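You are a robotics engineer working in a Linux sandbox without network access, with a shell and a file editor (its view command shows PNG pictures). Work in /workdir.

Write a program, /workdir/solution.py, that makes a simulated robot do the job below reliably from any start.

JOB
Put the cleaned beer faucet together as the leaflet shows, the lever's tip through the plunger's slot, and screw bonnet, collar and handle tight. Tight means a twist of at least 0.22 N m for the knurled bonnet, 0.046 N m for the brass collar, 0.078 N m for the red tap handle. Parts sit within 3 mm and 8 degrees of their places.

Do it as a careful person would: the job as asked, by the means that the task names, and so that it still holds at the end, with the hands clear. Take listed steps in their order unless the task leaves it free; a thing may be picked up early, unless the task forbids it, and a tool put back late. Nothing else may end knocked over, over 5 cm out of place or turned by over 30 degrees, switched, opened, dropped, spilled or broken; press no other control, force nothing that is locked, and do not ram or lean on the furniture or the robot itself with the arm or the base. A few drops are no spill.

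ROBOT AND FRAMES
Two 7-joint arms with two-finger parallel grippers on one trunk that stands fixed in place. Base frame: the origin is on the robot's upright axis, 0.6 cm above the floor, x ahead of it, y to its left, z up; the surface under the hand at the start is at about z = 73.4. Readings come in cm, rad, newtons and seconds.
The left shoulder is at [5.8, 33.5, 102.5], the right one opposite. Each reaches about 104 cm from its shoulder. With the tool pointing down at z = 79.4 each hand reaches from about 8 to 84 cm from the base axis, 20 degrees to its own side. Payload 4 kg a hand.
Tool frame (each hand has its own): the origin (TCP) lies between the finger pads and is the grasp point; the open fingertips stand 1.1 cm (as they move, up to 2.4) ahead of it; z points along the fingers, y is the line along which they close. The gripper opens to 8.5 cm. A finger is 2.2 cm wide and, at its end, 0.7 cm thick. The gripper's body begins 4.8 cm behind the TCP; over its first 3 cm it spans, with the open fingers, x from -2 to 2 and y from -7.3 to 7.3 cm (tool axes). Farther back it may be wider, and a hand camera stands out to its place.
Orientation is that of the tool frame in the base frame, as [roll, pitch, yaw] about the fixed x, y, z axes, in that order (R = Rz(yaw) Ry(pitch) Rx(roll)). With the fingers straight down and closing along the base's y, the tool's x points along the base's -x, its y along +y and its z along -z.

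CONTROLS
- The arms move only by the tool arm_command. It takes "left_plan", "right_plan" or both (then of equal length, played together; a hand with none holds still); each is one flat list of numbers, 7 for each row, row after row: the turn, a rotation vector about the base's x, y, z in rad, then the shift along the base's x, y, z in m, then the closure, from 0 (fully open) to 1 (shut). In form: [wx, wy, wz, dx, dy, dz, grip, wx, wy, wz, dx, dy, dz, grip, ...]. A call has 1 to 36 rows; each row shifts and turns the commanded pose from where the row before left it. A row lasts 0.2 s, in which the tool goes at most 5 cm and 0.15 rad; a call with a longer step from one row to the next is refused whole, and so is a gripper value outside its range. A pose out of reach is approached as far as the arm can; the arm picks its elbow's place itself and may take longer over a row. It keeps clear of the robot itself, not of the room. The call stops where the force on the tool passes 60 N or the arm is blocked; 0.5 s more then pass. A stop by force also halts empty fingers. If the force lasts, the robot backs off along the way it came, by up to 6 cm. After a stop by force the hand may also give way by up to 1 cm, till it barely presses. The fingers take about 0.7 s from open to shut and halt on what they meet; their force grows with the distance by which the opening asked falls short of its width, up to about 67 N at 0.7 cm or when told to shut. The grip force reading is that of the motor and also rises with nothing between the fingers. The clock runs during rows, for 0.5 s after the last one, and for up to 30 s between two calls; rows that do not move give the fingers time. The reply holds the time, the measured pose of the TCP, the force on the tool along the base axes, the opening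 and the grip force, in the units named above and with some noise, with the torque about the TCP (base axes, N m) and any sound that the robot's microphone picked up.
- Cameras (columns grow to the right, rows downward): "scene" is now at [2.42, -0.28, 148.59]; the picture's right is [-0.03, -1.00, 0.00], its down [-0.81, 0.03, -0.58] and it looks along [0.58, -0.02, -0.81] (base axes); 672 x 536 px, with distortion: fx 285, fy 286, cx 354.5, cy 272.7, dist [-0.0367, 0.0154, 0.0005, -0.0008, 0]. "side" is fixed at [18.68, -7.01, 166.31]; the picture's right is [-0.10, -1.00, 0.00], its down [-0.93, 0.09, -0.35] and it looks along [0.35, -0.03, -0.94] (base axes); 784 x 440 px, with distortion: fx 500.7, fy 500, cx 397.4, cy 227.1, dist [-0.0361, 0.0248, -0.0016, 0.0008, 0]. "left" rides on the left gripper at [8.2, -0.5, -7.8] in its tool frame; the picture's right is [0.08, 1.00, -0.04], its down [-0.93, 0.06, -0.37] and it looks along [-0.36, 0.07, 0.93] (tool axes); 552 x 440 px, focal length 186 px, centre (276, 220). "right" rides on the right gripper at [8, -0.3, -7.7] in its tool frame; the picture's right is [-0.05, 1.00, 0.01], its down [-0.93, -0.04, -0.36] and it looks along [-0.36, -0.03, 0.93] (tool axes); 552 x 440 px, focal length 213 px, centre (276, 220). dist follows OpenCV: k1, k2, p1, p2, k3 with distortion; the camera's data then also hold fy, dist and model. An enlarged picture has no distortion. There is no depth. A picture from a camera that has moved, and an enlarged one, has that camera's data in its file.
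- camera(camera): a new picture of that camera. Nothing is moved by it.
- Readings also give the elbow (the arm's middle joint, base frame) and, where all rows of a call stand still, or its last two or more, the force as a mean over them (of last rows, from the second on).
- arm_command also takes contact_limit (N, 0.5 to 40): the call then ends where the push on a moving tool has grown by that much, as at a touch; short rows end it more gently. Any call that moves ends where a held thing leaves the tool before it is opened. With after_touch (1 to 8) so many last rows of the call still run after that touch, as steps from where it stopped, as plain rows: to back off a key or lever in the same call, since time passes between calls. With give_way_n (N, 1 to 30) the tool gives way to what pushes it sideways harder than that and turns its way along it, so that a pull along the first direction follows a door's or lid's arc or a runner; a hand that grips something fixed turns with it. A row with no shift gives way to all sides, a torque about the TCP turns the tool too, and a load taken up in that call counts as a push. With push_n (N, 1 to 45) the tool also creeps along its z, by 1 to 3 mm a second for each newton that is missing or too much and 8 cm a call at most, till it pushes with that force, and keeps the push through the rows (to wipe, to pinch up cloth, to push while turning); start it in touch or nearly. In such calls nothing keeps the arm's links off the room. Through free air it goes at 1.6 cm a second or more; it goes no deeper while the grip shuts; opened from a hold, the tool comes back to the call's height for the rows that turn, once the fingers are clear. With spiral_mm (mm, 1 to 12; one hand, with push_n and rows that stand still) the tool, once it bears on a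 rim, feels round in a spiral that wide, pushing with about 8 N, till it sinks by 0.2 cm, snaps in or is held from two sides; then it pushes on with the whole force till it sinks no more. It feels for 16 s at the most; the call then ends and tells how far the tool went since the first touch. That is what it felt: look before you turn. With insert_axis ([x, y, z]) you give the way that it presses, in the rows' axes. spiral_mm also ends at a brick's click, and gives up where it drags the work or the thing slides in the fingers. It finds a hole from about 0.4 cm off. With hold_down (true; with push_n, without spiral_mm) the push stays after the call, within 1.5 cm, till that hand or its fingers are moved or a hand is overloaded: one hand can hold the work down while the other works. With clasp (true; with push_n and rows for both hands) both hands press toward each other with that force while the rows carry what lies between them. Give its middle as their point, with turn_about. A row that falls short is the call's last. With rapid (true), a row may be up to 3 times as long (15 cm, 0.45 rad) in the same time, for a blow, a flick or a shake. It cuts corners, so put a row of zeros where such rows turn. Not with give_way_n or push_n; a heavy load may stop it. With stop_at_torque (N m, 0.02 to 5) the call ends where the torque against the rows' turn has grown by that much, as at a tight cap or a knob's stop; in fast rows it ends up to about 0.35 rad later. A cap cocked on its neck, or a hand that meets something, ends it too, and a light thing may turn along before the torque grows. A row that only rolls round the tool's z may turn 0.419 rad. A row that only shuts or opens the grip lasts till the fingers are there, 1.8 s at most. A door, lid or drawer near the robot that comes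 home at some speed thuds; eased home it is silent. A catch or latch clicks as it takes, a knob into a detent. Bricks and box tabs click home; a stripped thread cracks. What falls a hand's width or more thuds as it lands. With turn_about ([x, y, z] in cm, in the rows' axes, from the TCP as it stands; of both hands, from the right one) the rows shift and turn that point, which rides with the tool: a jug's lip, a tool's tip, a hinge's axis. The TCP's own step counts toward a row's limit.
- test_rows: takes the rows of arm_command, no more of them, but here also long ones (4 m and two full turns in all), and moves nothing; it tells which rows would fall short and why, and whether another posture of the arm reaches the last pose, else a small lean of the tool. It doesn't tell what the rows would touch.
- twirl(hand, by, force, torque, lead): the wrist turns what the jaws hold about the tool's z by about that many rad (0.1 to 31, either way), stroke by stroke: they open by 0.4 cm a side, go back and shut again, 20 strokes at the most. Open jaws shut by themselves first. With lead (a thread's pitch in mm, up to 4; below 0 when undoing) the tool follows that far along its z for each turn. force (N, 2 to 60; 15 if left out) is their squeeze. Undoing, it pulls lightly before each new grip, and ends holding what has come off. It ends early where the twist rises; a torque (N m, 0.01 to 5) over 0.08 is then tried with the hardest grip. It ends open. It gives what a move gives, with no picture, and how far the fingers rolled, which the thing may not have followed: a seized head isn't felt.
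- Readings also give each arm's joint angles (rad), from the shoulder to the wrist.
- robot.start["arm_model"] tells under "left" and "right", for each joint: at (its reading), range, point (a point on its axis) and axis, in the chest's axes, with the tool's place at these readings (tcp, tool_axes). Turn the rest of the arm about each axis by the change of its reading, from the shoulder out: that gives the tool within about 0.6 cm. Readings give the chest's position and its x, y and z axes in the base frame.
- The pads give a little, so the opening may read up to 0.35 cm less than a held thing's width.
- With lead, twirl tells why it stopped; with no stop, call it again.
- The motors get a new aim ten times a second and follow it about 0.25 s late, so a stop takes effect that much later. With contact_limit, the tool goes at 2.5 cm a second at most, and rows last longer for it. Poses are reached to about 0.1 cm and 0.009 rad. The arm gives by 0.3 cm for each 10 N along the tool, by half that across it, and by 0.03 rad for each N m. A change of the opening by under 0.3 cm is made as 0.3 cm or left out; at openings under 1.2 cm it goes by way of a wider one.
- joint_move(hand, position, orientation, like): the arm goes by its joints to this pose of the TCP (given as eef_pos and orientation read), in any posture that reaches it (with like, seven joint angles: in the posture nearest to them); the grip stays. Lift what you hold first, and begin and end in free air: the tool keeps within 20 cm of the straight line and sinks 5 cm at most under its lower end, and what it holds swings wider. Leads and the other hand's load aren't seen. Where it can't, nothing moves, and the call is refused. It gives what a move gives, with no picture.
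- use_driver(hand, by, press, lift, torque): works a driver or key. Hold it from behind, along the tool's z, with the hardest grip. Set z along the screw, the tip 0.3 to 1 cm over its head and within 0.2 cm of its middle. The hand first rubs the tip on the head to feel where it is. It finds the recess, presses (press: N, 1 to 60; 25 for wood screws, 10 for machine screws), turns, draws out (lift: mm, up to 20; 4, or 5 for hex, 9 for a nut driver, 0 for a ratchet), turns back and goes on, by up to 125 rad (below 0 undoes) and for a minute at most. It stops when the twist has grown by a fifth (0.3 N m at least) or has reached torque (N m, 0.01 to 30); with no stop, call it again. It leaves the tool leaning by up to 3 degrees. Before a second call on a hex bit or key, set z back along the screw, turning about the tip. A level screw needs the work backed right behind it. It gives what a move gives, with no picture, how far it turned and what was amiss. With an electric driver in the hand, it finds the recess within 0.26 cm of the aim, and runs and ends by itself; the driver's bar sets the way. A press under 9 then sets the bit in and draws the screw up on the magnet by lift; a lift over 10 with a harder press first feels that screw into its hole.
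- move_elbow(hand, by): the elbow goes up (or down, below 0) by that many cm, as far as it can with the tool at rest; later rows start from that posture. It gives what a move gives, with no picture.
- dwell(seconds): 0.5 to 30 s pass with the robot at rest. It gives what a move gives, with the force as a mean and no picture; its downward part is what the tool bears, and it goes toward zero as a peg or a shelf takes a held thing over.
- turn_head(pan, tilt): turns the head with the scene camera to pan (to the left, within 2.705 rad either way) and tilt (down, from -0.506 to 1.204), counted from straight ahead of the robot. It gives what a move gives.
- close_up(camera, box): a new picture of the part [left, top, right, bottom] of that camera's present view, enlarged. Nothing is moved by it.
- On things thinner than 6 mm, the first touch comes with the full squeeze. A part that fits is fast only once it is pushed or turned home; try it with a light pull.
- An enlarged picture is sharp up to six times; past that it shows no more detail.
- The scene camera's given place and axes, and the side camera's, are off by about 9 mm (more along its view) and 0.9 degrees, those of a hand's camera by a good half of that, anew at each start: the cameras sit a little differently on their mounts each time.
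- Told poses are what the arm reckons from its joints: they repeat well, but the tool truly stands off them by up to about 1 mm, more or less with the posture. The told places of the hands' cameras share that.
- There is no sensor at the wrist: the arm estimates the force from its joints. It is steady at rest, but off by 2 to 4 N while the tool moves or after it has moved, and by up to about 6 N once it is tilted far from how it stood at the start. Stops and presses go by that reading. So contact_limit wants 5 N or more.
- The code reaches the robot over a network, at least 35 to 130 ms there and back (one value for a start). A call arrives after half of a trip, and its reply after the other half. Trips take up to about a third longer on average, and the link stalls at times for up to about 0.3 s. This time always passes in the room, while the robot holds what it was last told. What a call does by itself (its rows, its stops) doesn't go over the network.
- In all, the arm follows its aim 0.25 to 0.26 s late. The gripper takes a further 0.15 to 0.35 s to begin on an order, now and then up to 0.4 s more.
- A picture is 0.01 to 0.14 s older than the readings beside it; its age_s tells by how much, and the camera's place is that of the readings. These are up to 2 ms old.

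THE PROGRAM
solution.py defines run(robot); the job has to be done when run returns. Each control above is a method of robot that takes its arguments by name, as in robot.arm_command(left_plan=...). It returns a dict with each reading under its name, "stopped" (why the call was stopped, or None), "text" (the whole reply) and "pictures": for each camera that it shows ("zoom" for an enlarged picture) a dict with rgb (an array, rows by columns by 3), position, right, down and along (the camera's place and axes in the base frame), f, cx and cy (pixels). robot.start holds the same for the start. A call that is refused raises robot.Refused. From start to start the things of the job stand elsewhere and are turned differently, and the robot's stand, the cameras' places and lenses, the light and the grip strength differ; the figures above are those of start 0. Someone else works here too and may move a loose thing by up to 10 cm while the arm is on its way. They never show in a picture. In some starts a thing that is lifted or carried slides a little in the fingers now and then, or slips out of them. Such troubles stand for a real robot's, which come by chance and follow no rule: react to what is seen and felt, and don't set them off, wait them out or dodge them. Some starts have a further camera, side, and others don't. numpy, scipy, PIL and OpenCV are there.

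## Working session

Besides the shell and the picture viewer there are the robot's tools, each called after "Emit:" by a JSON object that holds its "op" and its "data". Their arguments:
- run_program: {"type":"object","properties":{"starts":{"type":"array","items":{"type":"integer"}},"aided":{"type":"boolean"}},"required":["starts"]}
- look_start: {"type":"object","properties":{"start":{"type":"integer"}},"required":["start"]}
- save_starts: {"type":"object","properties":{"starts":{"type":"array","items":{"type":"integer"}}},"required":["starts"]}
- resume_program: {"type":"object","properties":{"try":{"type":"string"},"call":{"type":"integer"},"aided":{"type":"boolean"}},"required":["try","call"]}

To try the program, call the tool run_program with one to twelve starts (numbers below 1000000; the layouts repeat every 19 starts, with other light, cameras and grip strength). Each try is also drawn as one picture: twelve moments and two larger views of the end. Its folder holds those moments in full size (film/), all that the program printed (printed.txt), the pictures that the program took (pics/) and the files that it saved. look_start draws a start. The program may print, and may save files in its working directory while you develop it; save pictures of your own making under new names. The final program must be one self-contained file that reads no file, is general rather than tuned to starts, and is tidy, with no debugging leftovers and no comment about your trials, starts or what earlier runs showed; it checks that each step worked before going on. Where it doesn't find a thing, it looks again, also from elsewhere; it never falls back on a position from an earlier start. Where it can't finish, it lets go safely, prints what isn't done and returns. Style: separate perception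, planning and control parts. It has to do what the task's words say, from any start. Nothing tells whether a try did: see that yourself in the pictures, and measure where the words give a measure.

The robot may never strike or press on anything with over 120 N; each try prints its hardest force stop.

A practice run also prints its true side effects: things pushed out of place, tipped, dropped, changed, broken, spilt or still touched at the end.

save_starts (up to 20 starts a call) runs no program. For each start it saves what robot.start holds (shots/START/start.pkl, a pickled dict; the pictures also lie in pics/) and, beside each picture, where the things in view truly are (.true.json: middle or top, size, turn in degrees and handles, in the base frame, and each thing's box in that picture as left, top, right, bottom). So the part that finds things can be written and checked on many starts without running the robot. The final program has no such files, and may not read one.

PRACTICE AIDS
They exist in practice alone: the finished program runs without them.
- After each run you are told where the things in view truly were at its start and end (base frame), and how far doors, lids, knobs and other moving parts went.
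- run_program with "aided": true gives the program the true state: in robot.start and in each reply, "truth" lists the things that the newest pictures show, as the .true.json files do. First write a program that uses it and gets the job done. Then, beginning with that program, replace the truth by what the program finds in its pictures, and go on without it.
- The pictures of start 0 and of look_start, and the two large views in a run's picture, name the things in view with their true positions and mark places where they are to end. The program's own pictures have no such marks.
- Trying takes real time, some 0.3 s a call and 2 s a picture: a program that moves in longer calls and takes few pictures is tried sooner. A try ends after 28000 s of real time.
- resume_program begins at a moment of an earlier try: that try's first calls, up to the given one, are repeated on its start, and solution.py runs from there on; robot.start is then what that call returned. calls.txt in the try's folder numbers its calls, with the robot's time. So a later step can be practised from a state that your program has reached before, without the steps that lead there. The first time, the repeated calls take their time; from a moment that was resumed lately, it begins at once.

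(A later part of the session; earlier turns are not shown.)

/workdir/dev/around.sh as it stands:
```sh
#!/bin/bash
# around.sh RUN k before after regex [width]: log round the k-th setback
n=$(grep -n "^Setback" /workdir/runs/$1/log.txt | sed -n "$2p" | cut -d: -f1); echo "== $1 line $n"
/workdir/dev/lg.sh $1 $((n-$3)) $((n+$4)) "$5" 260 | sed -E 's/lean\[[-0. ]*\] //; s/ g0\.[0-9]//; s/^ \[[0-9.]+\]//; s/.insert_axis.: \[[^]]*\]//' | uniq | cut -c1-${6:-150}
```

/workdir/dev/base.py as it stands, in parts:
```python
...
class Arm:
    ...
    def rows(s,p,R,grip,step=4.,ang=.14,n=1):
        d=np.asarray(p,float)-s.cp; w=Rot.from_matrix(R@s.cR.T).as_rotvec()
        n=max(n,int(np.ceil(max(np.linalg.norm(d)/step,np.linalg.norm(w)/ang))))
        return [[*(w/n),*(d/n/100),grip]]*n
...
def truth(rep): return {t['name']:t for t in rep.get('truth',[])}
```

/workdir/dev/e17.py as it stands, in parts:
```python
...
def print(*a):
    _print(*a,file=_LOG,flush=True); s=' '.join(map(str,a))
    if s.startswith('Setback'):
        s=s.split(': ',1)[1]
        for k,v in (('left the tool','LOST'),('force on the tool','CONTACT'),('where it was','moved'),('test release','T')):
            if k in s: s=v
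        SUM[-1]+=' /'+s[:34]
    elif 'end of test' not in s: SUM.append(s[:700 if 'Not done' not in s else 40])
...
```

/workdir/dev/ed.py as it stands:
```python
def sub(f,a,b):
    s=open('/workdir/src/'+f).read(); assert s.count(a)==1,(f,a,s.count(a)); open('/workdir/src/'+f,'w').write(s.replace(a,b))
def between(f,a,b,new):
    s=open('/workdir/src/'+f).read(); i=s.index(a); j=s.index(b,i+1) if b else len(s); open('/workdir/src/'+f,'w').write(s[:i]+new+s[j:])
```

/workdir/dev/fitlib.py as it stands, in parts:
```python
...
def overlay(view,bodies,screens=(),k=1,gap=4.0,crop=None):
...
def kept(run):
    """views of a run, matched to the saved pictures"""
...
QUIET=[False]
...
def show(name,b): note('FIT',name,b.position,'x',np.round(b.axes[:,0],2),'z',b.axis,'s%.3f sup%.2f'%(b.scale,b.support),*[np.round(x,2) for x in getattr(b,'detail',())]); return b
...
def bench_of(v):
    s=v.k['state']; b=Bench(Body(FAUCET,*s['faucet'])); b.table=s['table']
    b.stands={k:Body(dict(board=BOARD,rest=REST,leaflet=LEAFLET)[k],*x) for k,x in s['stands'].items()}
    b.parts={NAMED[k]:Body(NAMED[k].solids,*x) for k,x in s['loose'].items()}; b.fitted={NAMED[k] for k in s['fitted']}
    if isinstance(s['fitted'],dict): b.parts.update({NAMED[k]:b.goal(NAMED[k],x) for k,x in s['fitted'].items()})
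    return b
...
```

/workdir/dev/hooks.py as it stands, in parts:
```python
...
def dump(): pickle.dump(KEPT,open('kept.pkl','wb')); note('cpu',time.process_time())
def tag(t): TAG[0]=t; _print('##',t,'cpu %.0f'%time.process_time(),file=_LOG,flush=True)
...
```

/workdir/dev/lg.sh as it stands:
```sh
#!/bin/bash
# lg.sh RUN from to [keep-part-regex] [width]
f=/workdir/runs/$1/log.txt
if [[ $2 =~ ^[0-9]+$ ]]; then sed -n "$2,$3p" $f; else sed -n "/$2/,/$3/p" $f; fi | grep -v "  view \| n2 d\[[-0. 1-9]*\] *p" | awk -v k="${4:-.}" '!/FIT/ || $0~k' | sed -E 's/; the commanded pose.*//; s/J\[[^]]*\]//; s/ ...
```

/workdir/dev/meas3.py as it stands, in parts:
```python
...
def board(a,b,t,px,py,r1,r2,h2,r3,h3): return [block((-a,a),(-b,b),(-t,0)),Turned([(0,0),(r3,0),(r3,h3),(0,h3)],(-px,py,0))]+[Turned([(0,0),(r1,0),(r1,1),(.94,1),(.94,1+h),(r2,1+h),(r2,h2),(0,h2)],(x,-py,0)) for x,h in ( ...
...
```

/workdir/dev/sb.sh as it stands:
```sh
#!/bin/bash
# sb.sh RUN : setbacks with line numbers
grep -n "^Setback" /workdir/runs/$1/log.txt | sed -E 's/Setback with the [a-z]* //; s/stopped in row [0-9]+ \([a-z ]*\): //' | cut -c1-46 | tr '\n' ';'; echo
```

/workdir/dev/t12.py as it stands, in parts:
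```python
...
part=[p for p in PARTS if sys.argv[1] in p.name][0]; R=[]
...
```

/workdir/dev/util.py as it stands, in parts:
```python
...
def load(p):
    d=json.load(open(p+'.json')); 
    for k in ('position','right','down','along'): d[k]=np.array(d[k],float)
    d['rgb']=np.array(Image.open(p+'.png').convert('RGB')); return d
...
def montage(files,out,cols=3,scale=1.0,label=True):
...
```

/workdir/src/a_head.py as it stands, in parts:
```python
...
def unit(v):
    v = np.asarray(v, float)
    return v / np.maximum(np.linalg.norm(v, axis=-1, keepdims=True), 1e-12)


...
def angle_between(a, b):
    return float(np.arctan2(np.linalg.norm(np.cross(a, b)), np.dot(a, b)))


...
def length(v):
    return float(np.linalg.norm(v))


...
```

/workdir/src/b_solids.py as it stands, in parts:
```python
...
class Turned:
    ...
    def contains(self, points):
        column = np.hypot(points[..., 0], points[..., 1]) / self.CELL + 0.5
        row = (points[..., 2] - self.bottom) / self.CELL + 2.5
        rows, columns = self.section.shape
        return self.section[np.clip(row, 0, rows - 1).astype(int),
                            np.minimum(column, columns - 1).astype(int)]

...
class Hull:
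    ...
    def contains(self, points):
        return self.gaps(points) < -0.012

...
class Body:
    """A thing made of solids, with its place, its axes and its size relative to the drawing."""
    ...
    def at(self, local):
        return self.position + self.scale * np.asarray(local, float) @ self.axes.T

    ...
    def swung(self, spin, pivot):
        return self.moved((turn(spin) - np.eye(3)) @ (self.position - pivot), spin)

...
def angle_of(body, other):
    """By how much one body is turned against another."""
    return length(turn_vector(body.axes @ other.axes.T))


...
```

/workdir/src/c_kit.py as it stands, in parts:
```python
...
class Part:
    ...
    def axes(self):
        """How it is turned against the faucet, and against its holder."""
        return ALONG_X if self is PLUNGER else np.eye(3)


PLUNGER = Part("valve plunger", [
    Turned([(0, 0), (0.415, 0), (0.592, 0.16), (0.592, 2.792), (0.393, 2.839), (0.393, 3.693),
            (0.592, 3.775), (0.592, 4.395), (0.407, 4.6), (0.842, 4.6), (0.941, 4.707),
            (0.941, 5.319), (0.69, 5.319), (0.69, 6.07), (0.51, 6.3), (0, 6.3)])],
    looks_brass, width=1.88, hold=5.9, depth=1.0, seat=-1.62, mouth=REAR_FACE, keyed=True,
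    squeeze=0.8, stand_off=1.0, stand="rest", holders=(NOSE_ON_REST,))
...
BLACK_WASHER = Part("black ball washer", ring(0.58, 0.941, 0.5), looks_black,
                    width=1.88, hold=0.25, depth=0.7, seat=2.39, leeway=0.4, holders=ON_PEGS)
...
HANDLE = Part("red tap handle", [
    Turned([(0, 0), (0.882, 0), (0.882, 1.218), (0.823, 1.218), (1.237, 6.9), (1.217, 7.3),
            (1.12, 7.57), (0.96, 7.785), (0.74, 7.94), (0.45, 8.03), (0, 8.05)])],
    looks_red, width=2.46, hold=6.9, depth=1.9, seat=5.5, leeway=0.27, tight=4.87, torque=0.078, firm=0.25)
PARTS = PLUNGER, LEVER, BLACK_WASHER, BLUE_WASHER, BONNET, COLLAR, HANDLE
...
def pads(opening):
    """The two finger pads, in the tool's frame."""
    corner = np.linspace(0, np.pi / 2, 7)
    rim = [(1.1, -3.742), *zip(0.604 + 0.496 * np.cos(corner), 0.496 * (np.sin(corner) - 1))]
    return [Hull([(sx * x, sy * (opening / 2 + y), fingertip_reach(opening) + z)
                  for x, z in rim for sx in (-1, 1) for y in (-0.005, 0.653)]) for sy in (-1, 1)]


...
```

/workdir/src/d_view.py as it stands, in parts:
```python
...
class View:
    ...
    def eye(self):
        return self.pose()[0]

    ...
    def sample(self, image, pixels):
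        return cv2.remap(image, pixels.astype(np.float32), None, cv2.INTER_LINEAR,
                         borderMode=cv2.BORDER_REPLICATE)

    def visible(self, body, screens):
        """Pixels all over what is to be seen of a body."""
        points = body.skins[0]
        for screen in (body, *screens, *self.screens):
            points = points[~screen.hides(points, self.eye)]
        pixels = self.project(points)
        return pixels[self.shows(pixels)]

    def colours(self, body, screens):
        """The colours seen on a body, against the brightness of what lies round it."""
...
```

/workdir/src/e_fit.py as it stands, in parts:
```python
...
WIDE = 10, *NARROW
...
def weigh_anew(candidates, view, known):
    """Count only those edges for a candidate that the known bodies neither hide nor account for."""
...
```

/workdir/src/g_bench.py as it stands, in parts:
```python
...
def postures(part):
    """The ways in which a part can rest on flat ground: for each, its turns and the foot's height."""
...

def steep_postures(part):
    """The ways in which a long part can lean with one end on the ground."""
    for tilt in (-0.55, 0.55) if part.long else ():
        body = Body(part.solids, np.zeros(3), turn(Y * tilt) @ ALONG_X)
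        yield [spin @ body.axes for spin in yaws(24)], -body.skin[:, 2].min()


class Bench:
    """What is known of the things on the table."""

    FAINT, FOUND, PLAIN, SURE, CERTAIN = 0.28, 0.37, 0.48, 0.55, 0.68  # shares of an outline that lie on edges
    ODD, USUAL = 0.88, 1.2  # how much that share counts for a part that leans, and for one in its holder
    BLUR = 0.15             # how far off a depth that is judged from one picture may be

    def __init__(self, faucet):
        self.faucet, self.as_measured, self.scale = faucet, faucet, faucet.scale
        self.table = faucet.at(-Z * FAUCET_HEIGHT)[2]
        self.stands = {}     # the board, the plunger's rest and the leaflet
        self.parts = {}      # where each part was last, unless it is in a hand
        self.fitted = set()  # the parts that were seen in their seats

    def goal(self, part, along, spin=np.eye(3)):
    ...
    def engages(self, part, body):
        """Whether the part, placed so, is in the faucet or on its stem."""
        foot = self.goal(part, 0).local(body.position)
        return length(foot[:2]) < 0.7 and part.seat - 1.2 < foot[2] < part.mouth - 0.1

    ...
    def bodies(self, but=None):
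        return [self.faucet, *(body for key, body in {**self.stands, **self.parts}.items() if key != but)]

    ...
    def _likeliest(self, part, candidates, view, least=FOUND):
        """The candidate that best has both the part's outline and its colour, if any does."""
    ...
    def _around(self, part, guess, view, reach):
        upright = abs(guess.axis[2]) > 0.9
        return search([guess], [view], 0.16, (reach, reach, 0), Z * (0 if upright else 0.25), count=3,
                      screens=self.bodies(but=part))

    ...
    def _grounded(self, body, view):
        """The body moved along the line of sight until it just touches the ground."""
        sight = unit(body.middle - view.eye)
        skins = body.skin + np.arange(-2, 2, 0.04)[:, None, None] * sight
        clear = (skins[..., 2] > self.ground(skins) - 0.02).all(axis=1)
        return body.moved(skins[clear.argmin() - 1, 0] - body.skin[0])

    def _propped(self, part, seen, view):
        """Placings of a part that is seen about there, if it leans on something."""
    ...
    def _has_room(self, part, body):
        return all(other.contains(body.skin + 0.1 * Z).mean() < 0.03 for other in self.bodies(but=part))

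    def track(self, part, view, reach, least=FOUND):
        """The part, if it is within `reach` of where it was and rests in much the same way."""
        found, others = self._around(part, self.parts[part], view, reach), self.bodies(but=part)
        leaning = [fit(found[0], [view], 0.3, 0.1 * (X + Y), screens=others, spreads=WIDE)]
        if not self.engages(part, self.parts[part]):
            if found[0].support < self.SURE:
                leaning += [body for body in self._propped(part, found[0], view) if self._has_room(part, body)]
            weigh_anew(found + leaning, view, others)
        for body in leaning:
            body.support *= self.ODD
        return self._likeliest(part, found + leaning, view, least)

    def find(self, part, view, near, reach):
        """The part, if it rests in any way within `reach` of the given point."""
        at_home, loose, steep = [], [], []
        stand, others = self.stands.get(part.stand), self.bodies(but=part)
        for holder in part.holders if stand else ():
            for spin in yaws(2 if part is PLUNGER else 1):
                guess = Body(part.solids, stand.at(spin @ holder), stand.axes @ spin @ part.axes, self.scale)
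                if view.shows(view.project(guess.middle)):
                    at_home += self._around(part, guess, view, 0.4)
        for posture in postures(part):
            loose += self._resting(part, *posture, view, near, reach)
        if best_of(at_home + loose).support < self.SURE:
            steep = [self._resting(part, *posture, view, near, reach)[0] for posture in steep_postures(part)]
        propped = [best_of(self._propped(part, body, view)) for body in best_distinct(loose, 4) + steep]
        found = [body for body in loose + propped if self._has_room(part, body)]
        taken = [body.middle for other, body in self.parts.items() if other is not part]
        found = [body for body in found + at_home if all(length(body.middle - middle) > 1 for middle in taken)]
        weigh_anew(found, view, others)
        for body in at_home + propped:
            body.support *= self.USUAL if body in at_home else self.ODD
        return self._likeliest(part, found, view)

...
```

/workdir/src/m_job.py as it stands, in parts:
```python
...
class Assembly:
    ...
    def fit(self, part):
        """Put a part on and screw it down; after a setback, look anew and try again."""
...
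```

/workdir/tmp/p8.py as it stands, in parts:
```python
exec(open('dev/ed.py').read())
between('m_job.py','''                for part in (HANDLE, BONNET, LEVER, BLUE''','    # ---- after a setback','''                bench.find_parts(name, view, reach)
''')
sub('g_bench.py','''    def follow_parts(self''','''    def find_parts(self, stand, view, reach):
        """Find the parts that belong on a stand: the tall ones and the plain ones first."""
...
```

```bash
cd /workdir; sed -n 415,424p runs/046_start166/log.txt | cut -c1-200; grep -h "FIT stem" runs/04[36]*/log.txt | awk 'NR%2==1' | sed -E 's/.* z \[ *([-0-9.]+) +([-0-9.]+).*sup([0-9.]+).*/\1,\2(\3)/' | tr '\n' ' '; dev/around.sh 046_start168 1 24 3 'handle|held' 170
```

```text
    FIT held was [-0.012 -0.     2.571] x [0.26 0.97 0.  ] z [ 0.002  0.001 -1.   ] s1.047 sup0.00 
    FIT held same [-0.016 -0.002  2.544] x [0.26 0.97 0.  ] z [ 0.005  0.001 -1.   ] s1.047 sup0.67 
    FIT held other [-0.016 -0.002  2.544] x [0.26 0.97 0.  ] z [ 0.005  0.001 -1.   ] s1.047 sup0.67 
    TRUE brass collar ([57.2, -23.1, 90.8], -39.0, 0, [90.3, 91.3])
    FIT brass collar [ 57.174 -23.17   90.226] x [ 1.    0.02 -0.  ] z [0.002 0.002 1.   ] s1.047 sup0.00  ERR[-0.02 -0.07 -0.05]
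    FIT faucet [ 57.051 -23.166  81.822] x [-0.24 -0.97  0.  ] z [0. 0. 1.] s1.047 sup0.39 
    FIT stem [ 57.055 -23.167  83.75 ] x [-0.24 -0.97 -0.02] z [ 0.02  -0.021  1.   ] s1.047 sup0.48 
    FIT stem [ 57.052 -23.165  83.749] x [-0.24 -0.97 -0.03] z [ 0.024 -0.033  0.999] s1.047 sup0.48 
  [503.8] r n2 d[-0.01 -0.02 -1.9 ] {'contact_limit': 12} p[ 57.12 -23.24  90.89] lean[0.002 0.   ] yaw-1.821 f[-0.7 -0.1  1.1] w1.95 g42.3  
  [505.5] r n18 d[-0.09  0.09 -2.71] {'contact_limit': 8} p[ 57.17 -23.26  90.26] lean[0.002 0.   ] yaw-1.819 f[-0.8 -0.4  1.1] w1.95 g43.0 J[-0.   0.7 -0.3  1.4  0.2  1.1  0.9] stopped in row 6 (righ
-0.001,-0.009(0.75) 0.004,-0.008(0.66) 0.005,-0.011(0.63) 0.002,-0.012(0.68) 0.004,-0.009(0.67) 0.001,-0.008(0.72) 0.005,-0.009(0.67) 0.006,0.006(0.79) 0.004,0.005(0.78) 0.004,0.004(0.93) 0.,-0.012(0.68) -0.,-0.(0.72) 0.001,-0.01(0.70) -0.001,-0.013(0.80) 0.002,-0.012(0.78) -0.004,0.006(0.79) -0.008,0.007(0.66) -0.007,0.007(0.74) -0.001,-0.009(0.70) -0.006,-0.002(0.89) -0.002,-0.007(0.81) -0.001,-0.007(0.78) 0.,-0.006(0.71) -0.001,-0.008(0.80) -0.,-0.006(0.77) -0.001,-0.008(0.78) -0.002,-0.008(0.81) 0.002,-0.001(0.70) 0.008,0.006(0.68) 0.003,0.004(0.66) -0.,-0.004(0.72) 0.001,-0.001(0.84) -0.005,-0.008(0.73) -0.009,-0.013(0.73) -0.004,0.004(0.77) -0.005,0.001(0.76) -0.006,0.003(0.90) -0.005,-0.005(0.81) -0.01,-0.013(0.70) 0.002,-0.011(0.70) 0.008,-0.011(0.61) 0.007,-0.011(0.89) -0.,-0.015(0.55) -0.002,-0.018(0.57) -0.002,-0.015(0.57) 0.02,-0.021(0.48) 0.02,-0.023(0.56) 0.001,-0.015(0.54) -0.,-0.005(0.63) -0.001,-0.004(0.55) 0.001,-0.006(0.64) 0.023,-0.001(0.60) -0.002,0.008(0.68) 0.005,-0.003(0.63) -0.014,-0.003(0.59) -0.011,-0.(0.65) -0.015,0.003(0.72) == 046_start168 line 497
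 FIT handle [67.24 9.33 75.73] z [0.48 0.03 0.87] sup0.68 0.68 0.9 ERR[-1.7 -0.03 -0.08]
 FIT handle [67.24 9.33 75.75] z [0.48 0.03 0.87] sup0.59 0.59 0.89 ERR[-1.7 -0.03 -0.06]
 l n11 d[-0.09 0.02 -4.2] cl10 p[70.58 9.66 82.15] lean[0.00 -0.01] yaw3.12 f[1.2 0.8 -1.2] w3.46 
 l n3 d[0. 0. 0.] p[70.66 9.62 82.11] lean[0.00 -0.01] yaw3.12 f[1.1 0.7 -1.6] w2.36 g24.4 
 TRUE handle ([70.9, 9.6, 79.3], -43.0, 0, [75.3, 83.3])
 l n6 d[0. 0. 2.4] cl20 p[70.59 9.6 84.52] lean[0. -0.01] yaw3.12 f[1.9 1.4 -2.3] w2.36 g24.0 
## insert handle cpu 98
 l n36 d[-14.79 -31.94 12.48] p[55.7 -22.33 97.] lean[-0.51 -0.14] yaw1.76 f[0.3 1.3 -1.4] w2.36 g24.5 
 l n3 d[3.91 0.8 -1.] p[59.64 -21.57 97.53] lean[-0.51 -0.14] yaw1.76 f[0.5 1.5 -1.] w2.36 g25.3 
 FIT held was [-3.48 0.31 6.37] z [0.50 -0.04 -0.86] sup0.00 
 FIT held same [-3.48 0.30 6.37] z [0.50 -0.04 -0.86] sup0.14 
 FIT held other [-5.53 0.44 4.27] z [0.8 -0.06 -0.59] sup0.35 
 FIT held was [-3.48 0.31 6.37] z [0.50 -0.04 -0.86] sup0.00 
 FIT held same [-3.48 0.31 6.37] z [0.50 -0.04 -0.86] sup0.25 
 FIT held other [-0.54 0.03 7.29] z [0.03 -0.00 -0.99] sup0.81 
 TRUE handle ([59.9, -23.0, 95.1], -124.0, 25, [90.8, 99.5])
 FIT handle [60.54 -24.67 90.97] z [-0.12 0.46 0.87] sup0.00 ERR[0.13 0.17 -0.61]
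Setback with the handle: it can't be put on as it is held.
## recover handle cpu 100
 l n13 d[-8.99 13.52 -0.02] p[50.63 -7.97 97.55] lean[-0.03 0.01] yaw1.23 f[1.9 -0.6 -1.5] w2.36 g25.5 
 l n5 d[0. 0. -14.21] cl15 p[50.65 -7.97 83.29] lean[-0.03 0.01] yaw1.23 f[0.1 0.6 -0.3] w2.36 g24.6 
```

```bash
cd /workdir; dev/lg.sh 046_start168 462 475 . 170; python3 - <<'E'
exec(open('/workdir/dev/fitlib.py').read())
K=kept('046_start168'); last=None
for v in K:
    t=v.truth.get('red tap handle'); s=t and (t['centre'],t['tilt'])
    if s!=last: print(v.number,v.tag,s); last=s
vs=[v for v in K if v.tag=='pick red tap handle'][:2]
montage([v.rgb for v in vs],'/workdir/tmp/a.png',cols=2,scale=0.9)
E
```

```text
 FIT handle [67.24 9.62 75.73] z [0.48 -0.01 0.87] sup0.54 0.54 0.9 ERR[-1.7 0.09 -0.08]
 FIT handle [70.22 9.71 75.41] z [0.12 -0.02 0.99] sup0.46 0.46 0.81 ERR[-0.17 0.12 0.08]
 plan handle seats 1.42 left [-0. -0.01 0. 3.11] proper_holds 2.44
 [602.7] l n4 d[-0.25 -0.01 5.13] p[70.61 9.56 91.83] lean[0.00 -0.01] yaw3.12 f[0.4 -0.1 -1.5] w3.46 g0.1 
 FIT board [69.27 2.32 74.50] z [0. 0. 1.] sup0.62 
 FIT handle [67.32 9.59 75.73] z [0.49 -0.00 0.87] sup0.80 0.8 0.87 ERR[-1.62 0.07 -0.08]
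 FIT handle [67.33 9.59 75.74] z [0.48 -0.00 0.87] sup0.71 0.71 0.87 ERR[-1.61 0.07 -0.06]
 [606.1] l n3 d[0.09 0. -5.41] cl12 p[70.68 9.58 86.35] lean[0.00 -0.01] yaw3.12 f[0.3 0. -0.7] w3.46 g0.1 
 FIT handle [67.24 9.33 75.73] z [0.48 0.03 0.87] sup0.68 0.68 0.9 ERR[-1.7 -0.03 -0.08]
 FIT handle [67.24 9.33 75.75] z [0.48 0.03 0.87] sup0.59 0.59 0.89 ERR[-1.7 -0.03 -0.06]
 [609.3] l n11 d[-0.09 0.02 -4.2] cl10 p[70.58 9.66 82.15] lean[0.00 -0.01] yaw3.12 f[1.2 0.8 -1.2] w3.46 g0.1 
0  ([70.3, 9.9, 79.3], 0)
33 insert black ball washer ([70.3, 9.8, 79.3], 0)
60 insert brass collar ([70.9, 9.5, 79.3], 0)
75 insert red tap handle ([56.1, -23.7, 96.1], 25)
76 insert red tap handle ([59.9, -23.0, 95.1], 25)
79 pick red tap handle ([50.6, -7.9, 78.5], 0)
81 insert red tap handle ([55.9, -20.9, 95.2], 1)
82 insert red tap handle ([59.7, -21.8, 94.1], 1)
84 insert red tap handle ([59.7, -21.8, 91.6], 0)
86 tighten red tap handle ([59.7, -21.8, 91.2], 0)
87 tighten red tap handle ([59.7, -21.8, 91.0], 0)
```

View /workdir/tmp/a.png

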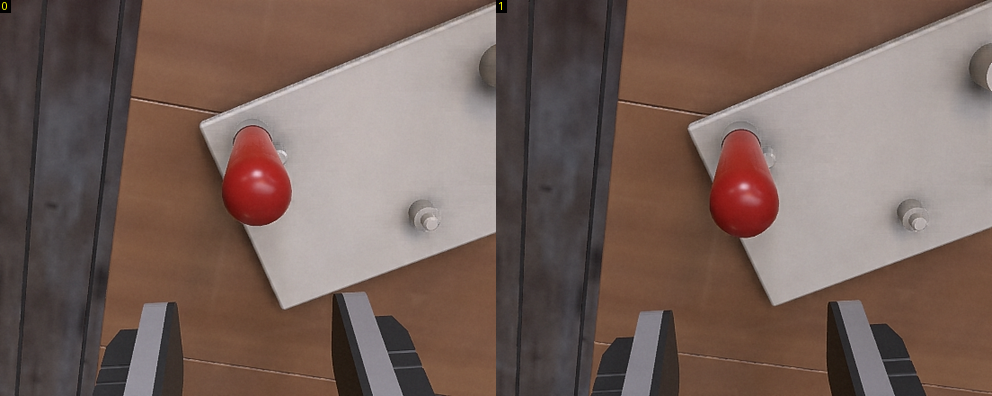

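```bash
cd /workdir; dev/lg.sh 046_start168 453 463 . 150; python3 - <<'E'
exec(open('/workdir/dev/fitlib.py').read())
K=kept('046_start168')
vs=[v for v in K if v.tag=='pick red tap handle'][:3]; ims=[]
for v in vs:
    b=bench_of(v); t=v.truth['red tap handle']
    up=Body(HANDLE.solids,np.array([*t['centre'][:2],t['foot_top_z'][0]]),np.eye(3),b.scale)
    up=b._around(HANDLE,up,v,0.5)[0]; show('up',up); weigh_anew([up],v,b.bodies(but=HANDLE)); show('up',up); show('last',b.parts[HANDLE])
    ims.append(overlay(v,[up],k=2,crop=40))
montage([cv2.resize(i,(300,400)) for i in ims],'/workdir/tmp/a.png',cols=3,scale=1)
E
```

```text
 FIT handle [68.25 9.60 75.64] z [0.37 -0.00 0.92] sup0.77 0.77 0.82 ERR[-1.13 0.07 0.05]
 FIT handle [70.92 9.54 75.30] z [0.01 -0.00 1.] sup0.73 0.73 0.56 ERR[0.07 0.03 0.01]
 plan handle seats 1.25 left [0.00 -0.03 0. 3.12] proper_holds 2.44
 [596.7] l n3 d[0.61 -0.28 -0.07] p[70.92 9.56 91.8] lean[0.00 -0.03] yaw3.12 f[0.3 2.6 -2.4] w3.46 g0.1 
 FIT board [69.31 2.38 74.50] z [0. 0. 1.] sup0.55 
 FIT handle [68.26 9.63 75.64] z [0.37 -0.00 0.92] sup0.82 0.82 0.85 ERR[-1.13 0.1 0.05]
 FIT handle [68.24 9.62 75.61] z [0.37 -0.00 0.92] sup0.72 0.72 0.87 ERR[-1.14 0.09 0.02]
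 [599.9] l n3 d[0.01 0.02 -5.16] cl12 p[70.85 9.56 86.65] lean[0.00 -0.03] yaw3.12 f[-0.3 0. -1.] w3.46 g0.2 
 FIT handle [67.24 9.62 75.73] z [0.48 -0.01 0.87] sup0.54 0.54 0.9 ERR[-1.7 0.09 -0.08]
    FIT up [70.93   9.542 75.3  ] x [1. 0. 0.] z [0. 0. 1.] s0.994 sup0.78
    FIT up [70.93   9.542 75.3  ] x [1. 0. 0.] z [0. 0. 1.] s0.994 sup0.83
    FIT last [68.52   9.896 75.516] x [ 0.97 -0.01 -0.25] z [ 0.255 -0.008  0.967] s0.994 sup0.00
    FIT up [70.94   9.562 75.3  ] x [1. 0. 0.] z [0. 0. 1.] s0.994 sup0.76
    FIT up [70.94   9.562 75.3  ] x [1. 0. 0.] z [0. 0. 1.] s0.994 sup0.81
    FIT last [68.253  9.605 75.643] x [ 0.93 -0.02 -0.38] z [ 0.379 -0.009  0.925] s0.994 sup0.00
    FIT up [70.943  9.55  75.3  ] x [1. 0. 0.] z [0. 0. 1.] s0.994 sup0.64
    FIT up [70.943  9.55  75.3  ] x [1. 0. 0.] z [0. 0. 1.] s0.994 sup0.68
    FIT last [68.26   9.632 75.643] x [ 0.93 -0.02 -0.38] z [ 0.379 -0.009  0.925] s0.994 sup0.00
```

View /workdir/tmp/a.png

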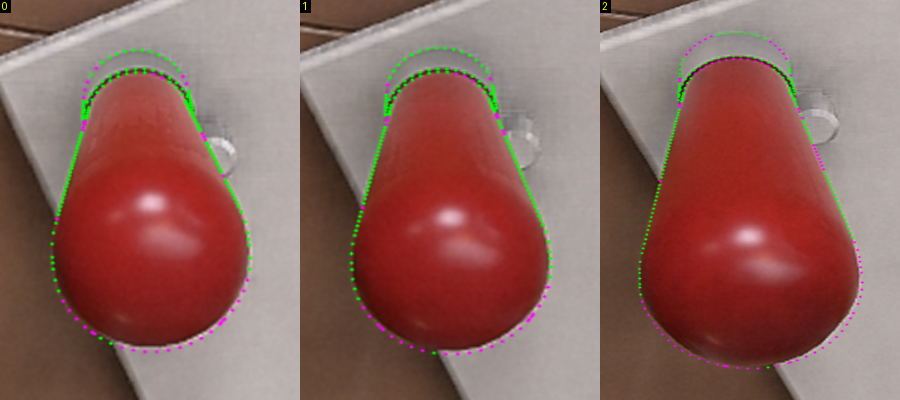

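```bash
cd /workdir; sed -n '/^class Body/,$p' src/b_solids.py; sed -n '/^def search/,$p' src/f_search.py; cat dev/t11.py; head -3 dev/t12.py
```

```text
class Body:
    """A thing made of solids, with its place, its axes and its size relative to the drawing."""

    def __init__(self, solids, position, axes=np.eye(3), scale=1.0):
        self.solids, self.scale = solids, scale
        self.position, self.axes = np.array(position, float), np.array(axes, float)
        self.support = 0.0

    @property
    def axis(self):
        return self.axes[:, 2]

    @property
    def extent(self):
        return max(solid.radius for solid in self.solids)

    @property
    def middle(self):
        return self.at(self.solids[0].middle)

    @property
    def skins(self):
        return [self.at(solid.origin + solid.skin @ solid.axes.T) for solid in self.solids]

    @property
    def skin(self):
        return np.vstack(self.skins)

    def at(self, local):
        return self.position + self.scale * np.asarray(local, float) @ self.axes.T

    def local(self, points):
        return (points - self.position) @ self.axes / self.scale

    def moved(self, shift=(0, 0, 0), spin=(0, 0, 0), growth=0.0):
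        return Body(self.solids, self.position + shift, turn(spin) @ self.axes,
                    self.scale * (1 + growth))

    def swung(self, spin, pivot):
        return self.moved((turn(spin) - np.eye(3)) @ (self.position - pivot), spin)

    def seen_from(self, frame):
        """The same body, told in the frame of another."""
        return Body(self.solids, (self.position - frame.position) @ frame.axes,
                    frame.axes.T @ self.axes, self.scale)

    def riding(self, frame):
        """A body that was told in the frame of another, told in the base frame."""
        return Body(self.solids, frame.position + frame.axes @ self.position,
                    frame.axes @ self.axes, self.scale)

    def contains(self, points):
        points = self.local(points)
        return np.any([solid.contains((points - solid.origin) @ solid.axes) for solid in self.solids], axis=0)

    def hides(self, points, eye):
        """Which of the points the body hides from the eye."""
        hidden = np.zeros(len(points), bool)
        points, eye = self.local(points), self.local(eye)
        for solid in self.solids:
            starts = (points - solid.origin) @ solid.axes
            rays = unit(eye - points) @ solid.axes
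            nearest = ((solid.middle - starts) * rays).sum(axis=1)
            chord = solid.radius ** 2 - ((solid.middle - starts) ** 2).sum(axis=1) + nearest ** 2
            chord = np.sqrt(np.maximum(chord, 0))
            near, far = np.maximum(nearest - chord, 0.02), nearest + chord
            open_ = np.flatnonzero((far > near) & ~hidden)
            steps = near[open_, None] + (far - near)[open_, None] * np.linspace(0, 1, 36) ** 1.6
            probes = starts[open_, None] + steps[..., None] * rays[open_, None]
            hidden[open_] = solid.contains(probes).any(axis=1)
        return hidden

    def outline(self, eye, spacing, screens=()):
        """The edges seen from the eye, as points and tangents in the body's own frame."""
        points, tangents = [], []
        for solid in self.solids:
            if solid.drawn:
                p, t = solid.edges((self.local(eye) - solid.origin) @ solid.axes, spacing)
                points.append(solid.origin + p @ solid.axes.T)
                tangents.append(t @ solid.axes.T)
        points, tangents = np.vstack(points), np.vstack(tangents)
        for body in (self, *screens):
            seen = ~body.hides(self.at(points), eye)
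            points, tangents = points[seen], tangents[seen]
        return points, tangents


def pose(position, axes):
    return Body([], position, axes)


def angle_of(body, other):
    """By how much one body is turned against another."""
    return length(turn_vector(body.axes @ other.axes.T))


def much_the_same(body, other):
    return abs(body.skin - other.skin).max() < 0.7 and angle_of(body, other) < 0.2


def search(guesses, views, cell, reach, spin=(0, 0, 0), growth=0.0, count=4, screens=(), ground=None):
    """The best few placings of the guesses, from coarse to fine, each fitted to its outline.

    `spin` is the turn from one guess to the next, and `growth` how far their size may be off.
    """
    free, spin = np.sign(reach), np.array(spin, float)
    beam = best_distinct(slide(guesses, views, cell, reach, ground, max(3, 5 * count // len(guesses))), 5 * count)
    variants = [body.moved(spin=spin * share, growth=more) for body in beam
                for share in ((-1 / 3, 0, 1 / 3) if spin.any() else (0,)) for more in {-growth, 0, growth}]
    beam = best_distinct(slide(variants, views, cell / 2.5, 1.6 * cell * free, ground), count)
    first = max(cell / 2.5 / views[0].pixel_size(beam[0].position), 2)
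    spreads = np.geomspace(first, 1.5, 4)
    return best_distinct([fit(body, views, cell * free, spin / 2, growth / 2, screens, spreads)
                          for body in beam], count)


# track on nominal pick views
exec(open('/workdir/dev/fitlib.py').read())
QUIET[0]=True
import collections; T=collections.defaultdict(list)
for r in sys.argv[1:]:
    V=kept(r)
    for part in PARTS:
        for j,v in enumerate([v for v in V if v.tag=='pick '+part.name][:2]):
            b=bench_of(v); f=b.track(part,v,(1.2,.8)[j])
            if not f or f.support<.5: print(r,v.number,part.name,j,b.parts[part].middle,v.truth[part.name]['centre'])
            T[part.name,j].append((f.support,*(f.at(Z*part.height/2)-v.truth[part.name]['centre'])) if f else (0,9,9,9))
for k in T:
    a=np.array(T[k]); print(k,'sup',np.sort(a[:,0])[[0,1,-1]].round(2),'err',abs(a[:,1:]).max(0).round(2))
# track on views of fallen parts: t12.py chroma part-word runs...
exec(open('/workdir/dev/fitlib.py').read())
QUIET[0]=True
```

```bash
cd /workdir; export OMP_NUM_THREADS=1; (python3 dev/t11.py 046_start165 046_start166 046_start167 046_start168 043_start155 043_start158 > tmp/t11_before.txt 2>&1 &) ; sleep 3; python3 - <<'E'
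exec(open('dev/ed.py').read())
G='g_bench.py'
sub(G,'''def steep_postures(part):''','''def righted(part, body):
    """The body swung into the nearest posture in which it rests on flat ground or in its holder."""
    tilts = [angle_between(Z, axes[:, 2]) for axes in (part.axes, *(turns[0] for turns, _ in postures(part)))]
    swing = min((tilt - angle_between(Z, body.axis) for tilt in tilts), key=abs)
    return body.swung(swing * unit(np.cross(Z, body.axis)), body.middle)


def steep_postures(part):''')
sub(G,'''    ODD, USUAL = 0.88, 1.2  # how much that share counts for a part that leans, and for one in its holder
    BLUR = 0.15             # how far off a depth that is judged from one picture may be
''','''    UNLIKELY, ODD, USUAL = 0.7, 0.88, 1.2  # their weight for a part leaning on nothing, leaning, in its holder
    BLUR = 0.15  # how far off a depth that is judged from one picture may be
''')
between(G,'    def track(','    def find(','''    def _lean_weight(self, part, body):
        """How much the outline counts for a leaning part, by whether anything known could prop it."""
        skin = body.skin
        round_about = skin[skin[:, 2] > skin[:, 2].min() + 0.35, None] + 0.3 * np.array([X, -X, Y, -Y, -Z])
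        propped = any(other.contains(round_about.reshape(-1, 3)).any() for other in self.bodies(but=part))
        return self.ODD if propped else self.UNLIKELY

    def track(self, part, view, reach, least=FOUND):
        """The part, if it is within `reach` of where it was and rests in much the same way."""
        last, others = self.parts[part], self.bodies(but=part)
        resting = self._around(part, last, view, reach)
        best = resting[0]
        leaning = [fit(best, [view], 0.3, 0.1 * (X + Y), screens=others, spreads=WIDE)]
        if self.engages(part, last):
            leaning[0].support *= self.ODD
            return self._likeliest(part, resting + leaning, view, least)
        if best.support < self.SURE:
            leaning += [body for body in self._propped(part, best, view) if self._has_room(part, body)]
        if angle_of(last, righted(part, last)) > 0.01:
            leaning += resting
            resting = self._around(part, self._grounded(righted(part, last), view), view, reach + 1)
            resting = [body for body in resting if self._has_room(part, body)]
        weigh_anew(resting + leaning, view, others)
        for body in leaning:
            body.support *= self._lean_weight(part, body)
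        return self._likeliest(part, resting + leaning, view, least)

''')
sub(G,'body.support *= self.USUAL if body in at_home else self.ODD','body.support *= self.USUAL if body in at_home else self._lean_weight(part, body)')
E
cat dev/t12.py | tail -n +4; python3 dev/t11.py 046_start165 046_start166 046_start167 046_start168 043_start155 043_start158; echo; cat tmp/t11_before.txt
```

```text
import os
View.CHROMA=float(os.environ.get('CH',getattr(View,'CHROMA',1)))
part=[p for p in PARTS if sys.argv[1] in p.name][0]; R=[]
for r in sys.argv[2:]:
    V=kept(r)
    for v in V:
        t=v.truth.get(part.name)
        if v.tag=='pick '+part.name and t and v.k['state'] and part.name in v.k['state']['loose']:
            b=bench_of(v); p=b.parts[part]
            if abs(p.axis[2])<.5 and p.middle[2]-b.table<2 and length(p.at(Z*part.height/2)-t['centre'])<.9:
                Bench.FOUND=0.0; f=b.track(part,v,1.0)
                e=(f.at(Z*part.height/2)-t['centre'])*[1,1,0]; side=unit(np.cross(Z,f.axis))
                R.append((f.support,abs(e@side),abs(e@f.axis)))
                if f.support<.42 or R[-1][1]>.25: print(r,v.number,np.round(R[-1],2),end='; ')
                v.__dict__.pop('edge_maps',None)
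R=np.array(R); print('\nn',len(R),'sup pct',np.percentile(R[:,0],[0,5,25,50]).round(2),'side',np.percentile(R[:,1],[50,75,95,100]).round(2),'along',np.percentile(R[:,2],[50,95,100]).round(2))
043_start155 51 black ball washer 1 [ 54.532 -10.102  75.561] [54.5, -10.2, 75.5]
('valve plunger', 0) sup [0.55 0.6  0.76] err [0.08 0.09 0.19]
('valve plunger', 1) sup [0.59 0.59 0.78] err [0.06 0.09 0.19]
('ball lever', 0) sup [0.57 0.71 0.95] err [0.11 0.1  0.19]
('ball lever', 1) sup [0.61 0.71 0.92] err [0.1  0.16 0.19]
('black ball washer', 0) sup [0.72 0.75 0.94] err [0.08 0.14 0.17]
('black ball washer', 1) sup [0.   0.78 0.96] err [9. 9. 9.]
('blue friction washer', 0) sup [0.82 0.83 0.96] err [0.09 0.13 0.17]
('blue friction washer', 1) sup [0.86 0.91 0.98] err [0.08 0.14 0.17]
('knurled bonnet', 0) sup [0.65 0.72 0.85] err [0.07 0.07 0.15]
('knurled bonnet', 1) sup [0.67 0.71 0.82] err [0.05 0.05 0.15]
('brass collar', 0) sup [0.8  0.81 0.92] err [0.12 0.15 0.18]
('brass collar', 1) sup [0.81 0.82 0.94] err [0.11 0.18 0.18]
('red tap handle', 0) sup [0.79 0.81 0.86] err [0.07 0.17 0.15]
('red tap handle', 1) sup [0.71 0.74 0.9 ] err [0.06 0.17 0.15]

043_start155 51 black ball washer 1 [ 54.532 -10.102  75.561] [54.5, -10.2, 75.5]
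('valve plunger', 0) sup [0.55 0.6  0.76] err [0.08 0.09 0.19]
('valve plunger', 1) sup [0.59 0.59 0.78] err [0.06 0.09 0.19]
('ball lever', 0) sup [0.57 0.71 0.95] err [0.11 0.1  0.19]
('ball lever', 1) sup [0.61 0.71 0.92] err [0.1  0.16 0.19]
('black ball washer', 0) sup [0.72 0.75 0.94] err [0.08 0.14 0.17]
('black ball washer', 1) sup [0.   0.78 0.96] err [9. 9. 9.]
('blue friction washer', 0) sup [0.82 0.83 0.96] err [0.09 0.13 0.17]
('blue friction washer', 1) sup [0.86 0.91 0.98] err [0.08 0.14 0.17]
('knurled bonnet', 0) sup [0.65 0.72 0.85] err [0.07 0.07 0.15]
('knurled bonnet', 1) sup [0.67 0.71 0.82] err [0.05 0.05 0.15]
('brass collar', 0) sup [0.8  0.81 0.92] err [0.12 0.15 0.18]
('brass collar', 1) sup [0.81 0.82 0.94] err [0.11 0.18 0.18]
('red tap handle', 0) sup [0.61 0.81 0.86] err [0.72 0.17 0.15]
('red tap handle', 1) sup [0.71 0.74 0.9 ] err [1.12 0.17 0.15]
```

```bash
cd /workdir; dev/sb.sh 043_start155; n=$(grep -n "view 51 " runs/043_start155/log.txt | cut -d: -f1); dev/lg.sh 043_start155 $((n-22)) $((n+30)) 'black|board' 150; python3 - <<'E'
exec(open('/workdir/dev/fitlib.py').read())
K=kept('043_start155')
for i in (50,51):
    v=K[i]; b=bench_of(v); b.track(BLACK_WASHER,v,0.8)
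E
```

```text
242:ball washer: the black ball washer isn't w;
 FIT black  [57.30 -21.28 74.08] z [0. 0. 1.] sup0.13 0.16 0.33 ERR[2.81 -11.09 -1.16]
 FIT black  [62.81 -22.54 74.08] z [0. 0. 1.] sup0.05 0.21 0.09 ERR[8.31 -12.34 -1.16]
 [241.7] r n6 d[0. -14. -0.17] p[65.03 -33.72 91.08] lean[-0. -0.00] yaw-1.59 f[0.7 -1.7 0.5] w4.02 g0.1 
 FIT black  [56.53 -29.37 74.08] z [0. 0. 1.] sup0.00 0.0 0 0 ERR[2.04 -19.17 -1.16]
 FIT black  [56.33 -31.33 74.08] z [0. 0. 1.] sup0.00 0.02 0.0 ERR[1.84 -21.13 -1.16]
 [246.1] r n11 d[1.75 32.3 0.] p[66.69 -1.34 91.02] lean[-0. -0.00] yaw-1.59 f[-0.2 -1.4 1.8] w4.02 g0.0 
 FIT black  [54.44 -10.17 75.30] z [0. 0. 1.] sup0.93 1.0 0.37 ERR[-0.05 0.03 0.06]
 FIT black  [54.71 -9.84 75.30] z [0. 0. 1.] sup0.60 0.62 0.38 ERR[0.22 0.35 0.06]
 FIT black  [54.44 -10.17 75.30] z [0. 0. 1.] sup0.93 1.0 0.37 ERR[-0.05 0.03 0.06]
 TRUE black  ([54.5, -10.2, 75.5], -150.0, 0, [75.3, 75.8])
## pick black  cpu 114
 plan black  seats 0.37 right [0. 0. 0. -0.28] proper_holds 1.91
 [252.8] r n12 d[-12.32 -8.82 0.11] p[54.44 -10.21 91.15] lean[0.00 -0.00] yaw-0.28 f[-1. -1.3 0.9] w2.89 g0.0 
 FIT board [60.60 -8.36 73.47] z [0. 0. 1.] sup0.59 
 FIT black  [54.53 -10.10 75.30] z [0. 0. 1.] sup0.92 0.92 0.54 ERR[0.03 0.1 0.06]
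 FIT black  [54.54 -10.10 75.25] z [0.00 -0.00 1.] sup0.79 0.79 0.53 ERR[0.05 0.09 0.01]
 [258.1] r n4 d[0.09 0.07 -9.77] cl12 p[54.53 -10.12 81.39] lean[0.00 -0.00] yaw-0.28 f[0.1 -2.6 1.6] w2.89 g0.1 
 FIT black  [54.56 -10.12 75.30] z [0. 0. 1.] sup0.18 0.94 0.08 ERR[0.07 0.08 0.06]
 FIT black  [54.58 -10.12 75.28] z [-0.00 0.00 1.] sup0.16 0.83 0.08 ERR[0.08 0.08 0.04]
Setback with the black : the black ball washer isn't where it was.
## recover black  cpu 117
 [259.9] r n3 d[0. 0. 0.] p[54.53 -10.12 81.41] lean[0.00 -0.00] yaw-0.28 f[0. -2.6 1.6] w2.89 g0.0 
 [261.4] r n4 d[-0.01 -0.03 4.17] p[54.53 -10.13 85.56] lean[0.00 -0.00] yaw-0.28 f[-0.2 -2.8 1.2] w2.89 g0.0 
 [266.2] r n15 d[-14.53 -47.87 8.78] p[39.93 -58.01 99.95] lean[0.00 -0.00] yaw-2.19 f[0.5 -0.4 -0.4] w2.89 g0.1 
## stock cpu 117
 FIT board [60.74 -8.32 73.47] z [0. 0. 1.] sup0.76 
 FIT board [60.77 -8.34 73.47] z [0. 0. 1.] sup0.71 
 FIT black  [61.77 -8.14 74.29] z [0. 0. 1.] sup0.39 0.54 0.29 ERR[7.27 2.06 -0.96]
 FIT black  [61.08 -7.85 74.72] z [0.37 -0.24 0.89] sup0.31 0.41 0.3 ERR[6.68 2.28 -0.55]
 FIT black  [54.95 -10.15 75.30] z [0. 0. 1.] sup0.06 0.66 0.04 ERR[0.46 0.05 0.06]
 FIT black  [54.59 -10.07 75.30] z [0. 0. 1.] sup0.00 0.96 0.0 ERR[0.09 0.12 0.06]
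    FIT black ball washer [ 54.531 -10.103  75.306] x [-0.72 -0.69  0.  ] z [0. 0. 1.] s1.017 sup0.87 0.87 0.54 [0.37 0.32 0.26]
    FIT black ball washer [ 54.544 -10.108  75.254] x [-0.72 -0.69  0.  ] z [ 0.006 -0.     1.   ] s1.017 sup0.79 0.79 0.53 [0.37 0.32 0.27]
    FIT black ball washer [ 54.567 -10.121  75.306] x [-0.72 -0.69  0.  ] z [0. 0. 1.] s1.017 sup0.18 0.94 0.08 [0.61 0.48 0.4 ]
    FIT black ball washer [ 54.581 -10.125  75.285] x [-0.72 -0.69 -0.  ] z [-0.007  0.001  1.   ] s1.017 sup0.16 0.83 0.08 [0.6  0.48 0.4 ]
```

```bash
cd /workdir; export OMP_NUM_THREADS=1; cat > dev/t25.py <<'E'
# colours of parts, board and pads per camera
exec(open('/workdir/dev/fitlib.py').read())
QUIET[0]=True; OUT=[]
def med(v,body,screens):
    px=v.visible(body,screens)
    if len(px)<6: return None
    c=np.median(v.sample(v.tone,px[None])[0]**2,axis=0); return c/c[1]
seen=set()
for d in sorted(glob.glob('/workdir/runs/0[1-4]*'),reverse=True):
    r=d.split('/')[-1]; s=r.split('_')[1]
    if s in seen: continue
    try: V=kept(r)
    except Exception: continue
    if not any(v.tag=='pick red tap handle' for v in V): continue
    seen.add(s); pad={}; board={}; rows=[]
    try:
      for v in V:
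        if v.tag=='fingers' and v.width<3:
            h=v.hand; v.hand=None; pad[v.side]=med(v,Body(pads(round(v.width,1)),h.position,h.axes),[])
      stock=[v for v in V if v.tag=='stock'][:3]; first=[v for v in V if v.tag.startswith('pick')][0]
      b=bench_of(first); board['scene']=med(stock[1],b.stands['board'],b.bodies(but='board'))
      for part in PARTS:
        if part in b.parts and length(b.parts[part].at(Z*part.height/2)-V[0].truth[part.name]['centre'])<.5:
            rows.append((part.name,'scene',stock[1+(part is PLUNGER)].colours(b.parts[part],b.bodies(but=part))))
      for part in PARTS:
        for v in [v for v in V if v.tag=='pick '+part.name][:2]:
            b=bench_of(v); f=b._around(part,b.parts[part],v,0.8)[0]
            if length(f.at(Z*part.height/2)-v.truth[part.name]['centre'])<.4: rows.append((part.name,v.side,v.colours(f,b.bodies(but=part))))
            if v.side not in board and part is not PLUNGER:
                c=med(v,b.stands['board'],b.bodies(but='board'))
                if c is not None: board[v.side]=c
    except Exception as e: print(r,repr(e)); continue
    OUT.append((r,pad,board,rows))
pickle.dump(OUT,open('/workdir/tmp/col.pkl','wb')); print(len(OUT))
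E
python3 dev/t25.py; cat > dev/t26.py <<'E'
exec(open('/workdir/dev/fitlib.py').read())
O=pickle.load(open('/workdir/tmp/col.pkl','rb'))
B=np.array([c for o in O for c in o[2].values()]); print('board r,b pct',np.percentile(B[:,[0,2]],[0,10,50,90,100],axis=0).T.round(2))
P=np.array([o[1][s]/c for o in O for s,c in o[2].items() if o[1].get(s) is not None]); print('pad/board',np.percentile(P[:,[0,2]],[0,10,50,90,100],axis=0).T.round(2))
M=np.median(B,axis=0)
for part in PARTS:
    R=[(c,o[2].get(s,M)) for o in O for n,s,c in o[3] if n==part.name and len(c)]
    f=lambda k,p=part,R=R:[np.mean(p.looks(*(c/(w/M)**k).T)) for c,w in R]
    q=lambda k,i,j:np.percentile([np.median((c/w**k)[:,i]/(c/w**k)[:,j]) for c,w in R],[0,5,50,95,100]).round(2)
    print(part.name[:9],len(R),'raw',np.sort(f(0))[:4].round(2),'bal',np.sort(f(1))[:4].round(2),'r/b',q(0,0,2),q(1,0,2))
E
python3 dev/t26.py
```

```text
020_start13 IndexError('list index out of range')
020_start11 IndexError('list index out of range')
62
board r,b pct [[0.91 0.99 1.09 1.2  1.36]
 [0.57 0.81 0.9  0.98 1.18]]
pad/board [[0.79 0.96 1.1  1.27 1.46]
 [0.41 0.7  0.91 1.1  1.44]]
valve plu 181 raw [0.48 0.48 0.49 0.5 ] bal [0.44 0.46 0.51 0.52] r/b [1.37 1.49 1.82 2.21 2.83] [1.01 1.28 1.55 1.83 2.11]
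ball leve 182 raw [0.86 0.9  0.92 0.96] bal [0.95 0.96 0.96 0.97] r/b [0.83 0.95 1.12 1.31 1.53] [0.6  0.72 0.94 1.02 1.06]
black bal 181 raw [0.08 0.43 0.49 0.54] bal [0.5  0.55 0.84 0.87] r/b [0.74 0.86 1.05 1.28 1.59] [0.57 0.69 0.9  0.99 1.08]
blue fric 182 raw [0.25 0.51 0.58 0.6 ] bal [0.63 0.64 0.65 0.65] r/b [0.33 0.41 0.53 0.66 0.8 ] [0.24 0.33 0.43 0.55 0.59]
knurled b 175 raw [0.84 0.86 0.87 0.87] bal [0.84 0.85 0.85 0.85] r/b [0.83 0.91 1.07 1.24 1.34] [0.53 0.7  0.9  1.01 1.05]
brass col 180 raw [0.4  0.58 0.58 0.64] bal [0.33 0.4  0.41 0.43] r/b [1.3  1.58 2.1  2.87 3.42] [0.86 1.21 1.74 2.27 2.79]
red tap h 183 raw [0.28 0.31 0.32 0.33] bal [0.3  0.34 0.35 0.35] r/b [1.25 1.5  1.92 2.44 3.1 ] [0.94 1.22 1.58 2.03 2.66]
```

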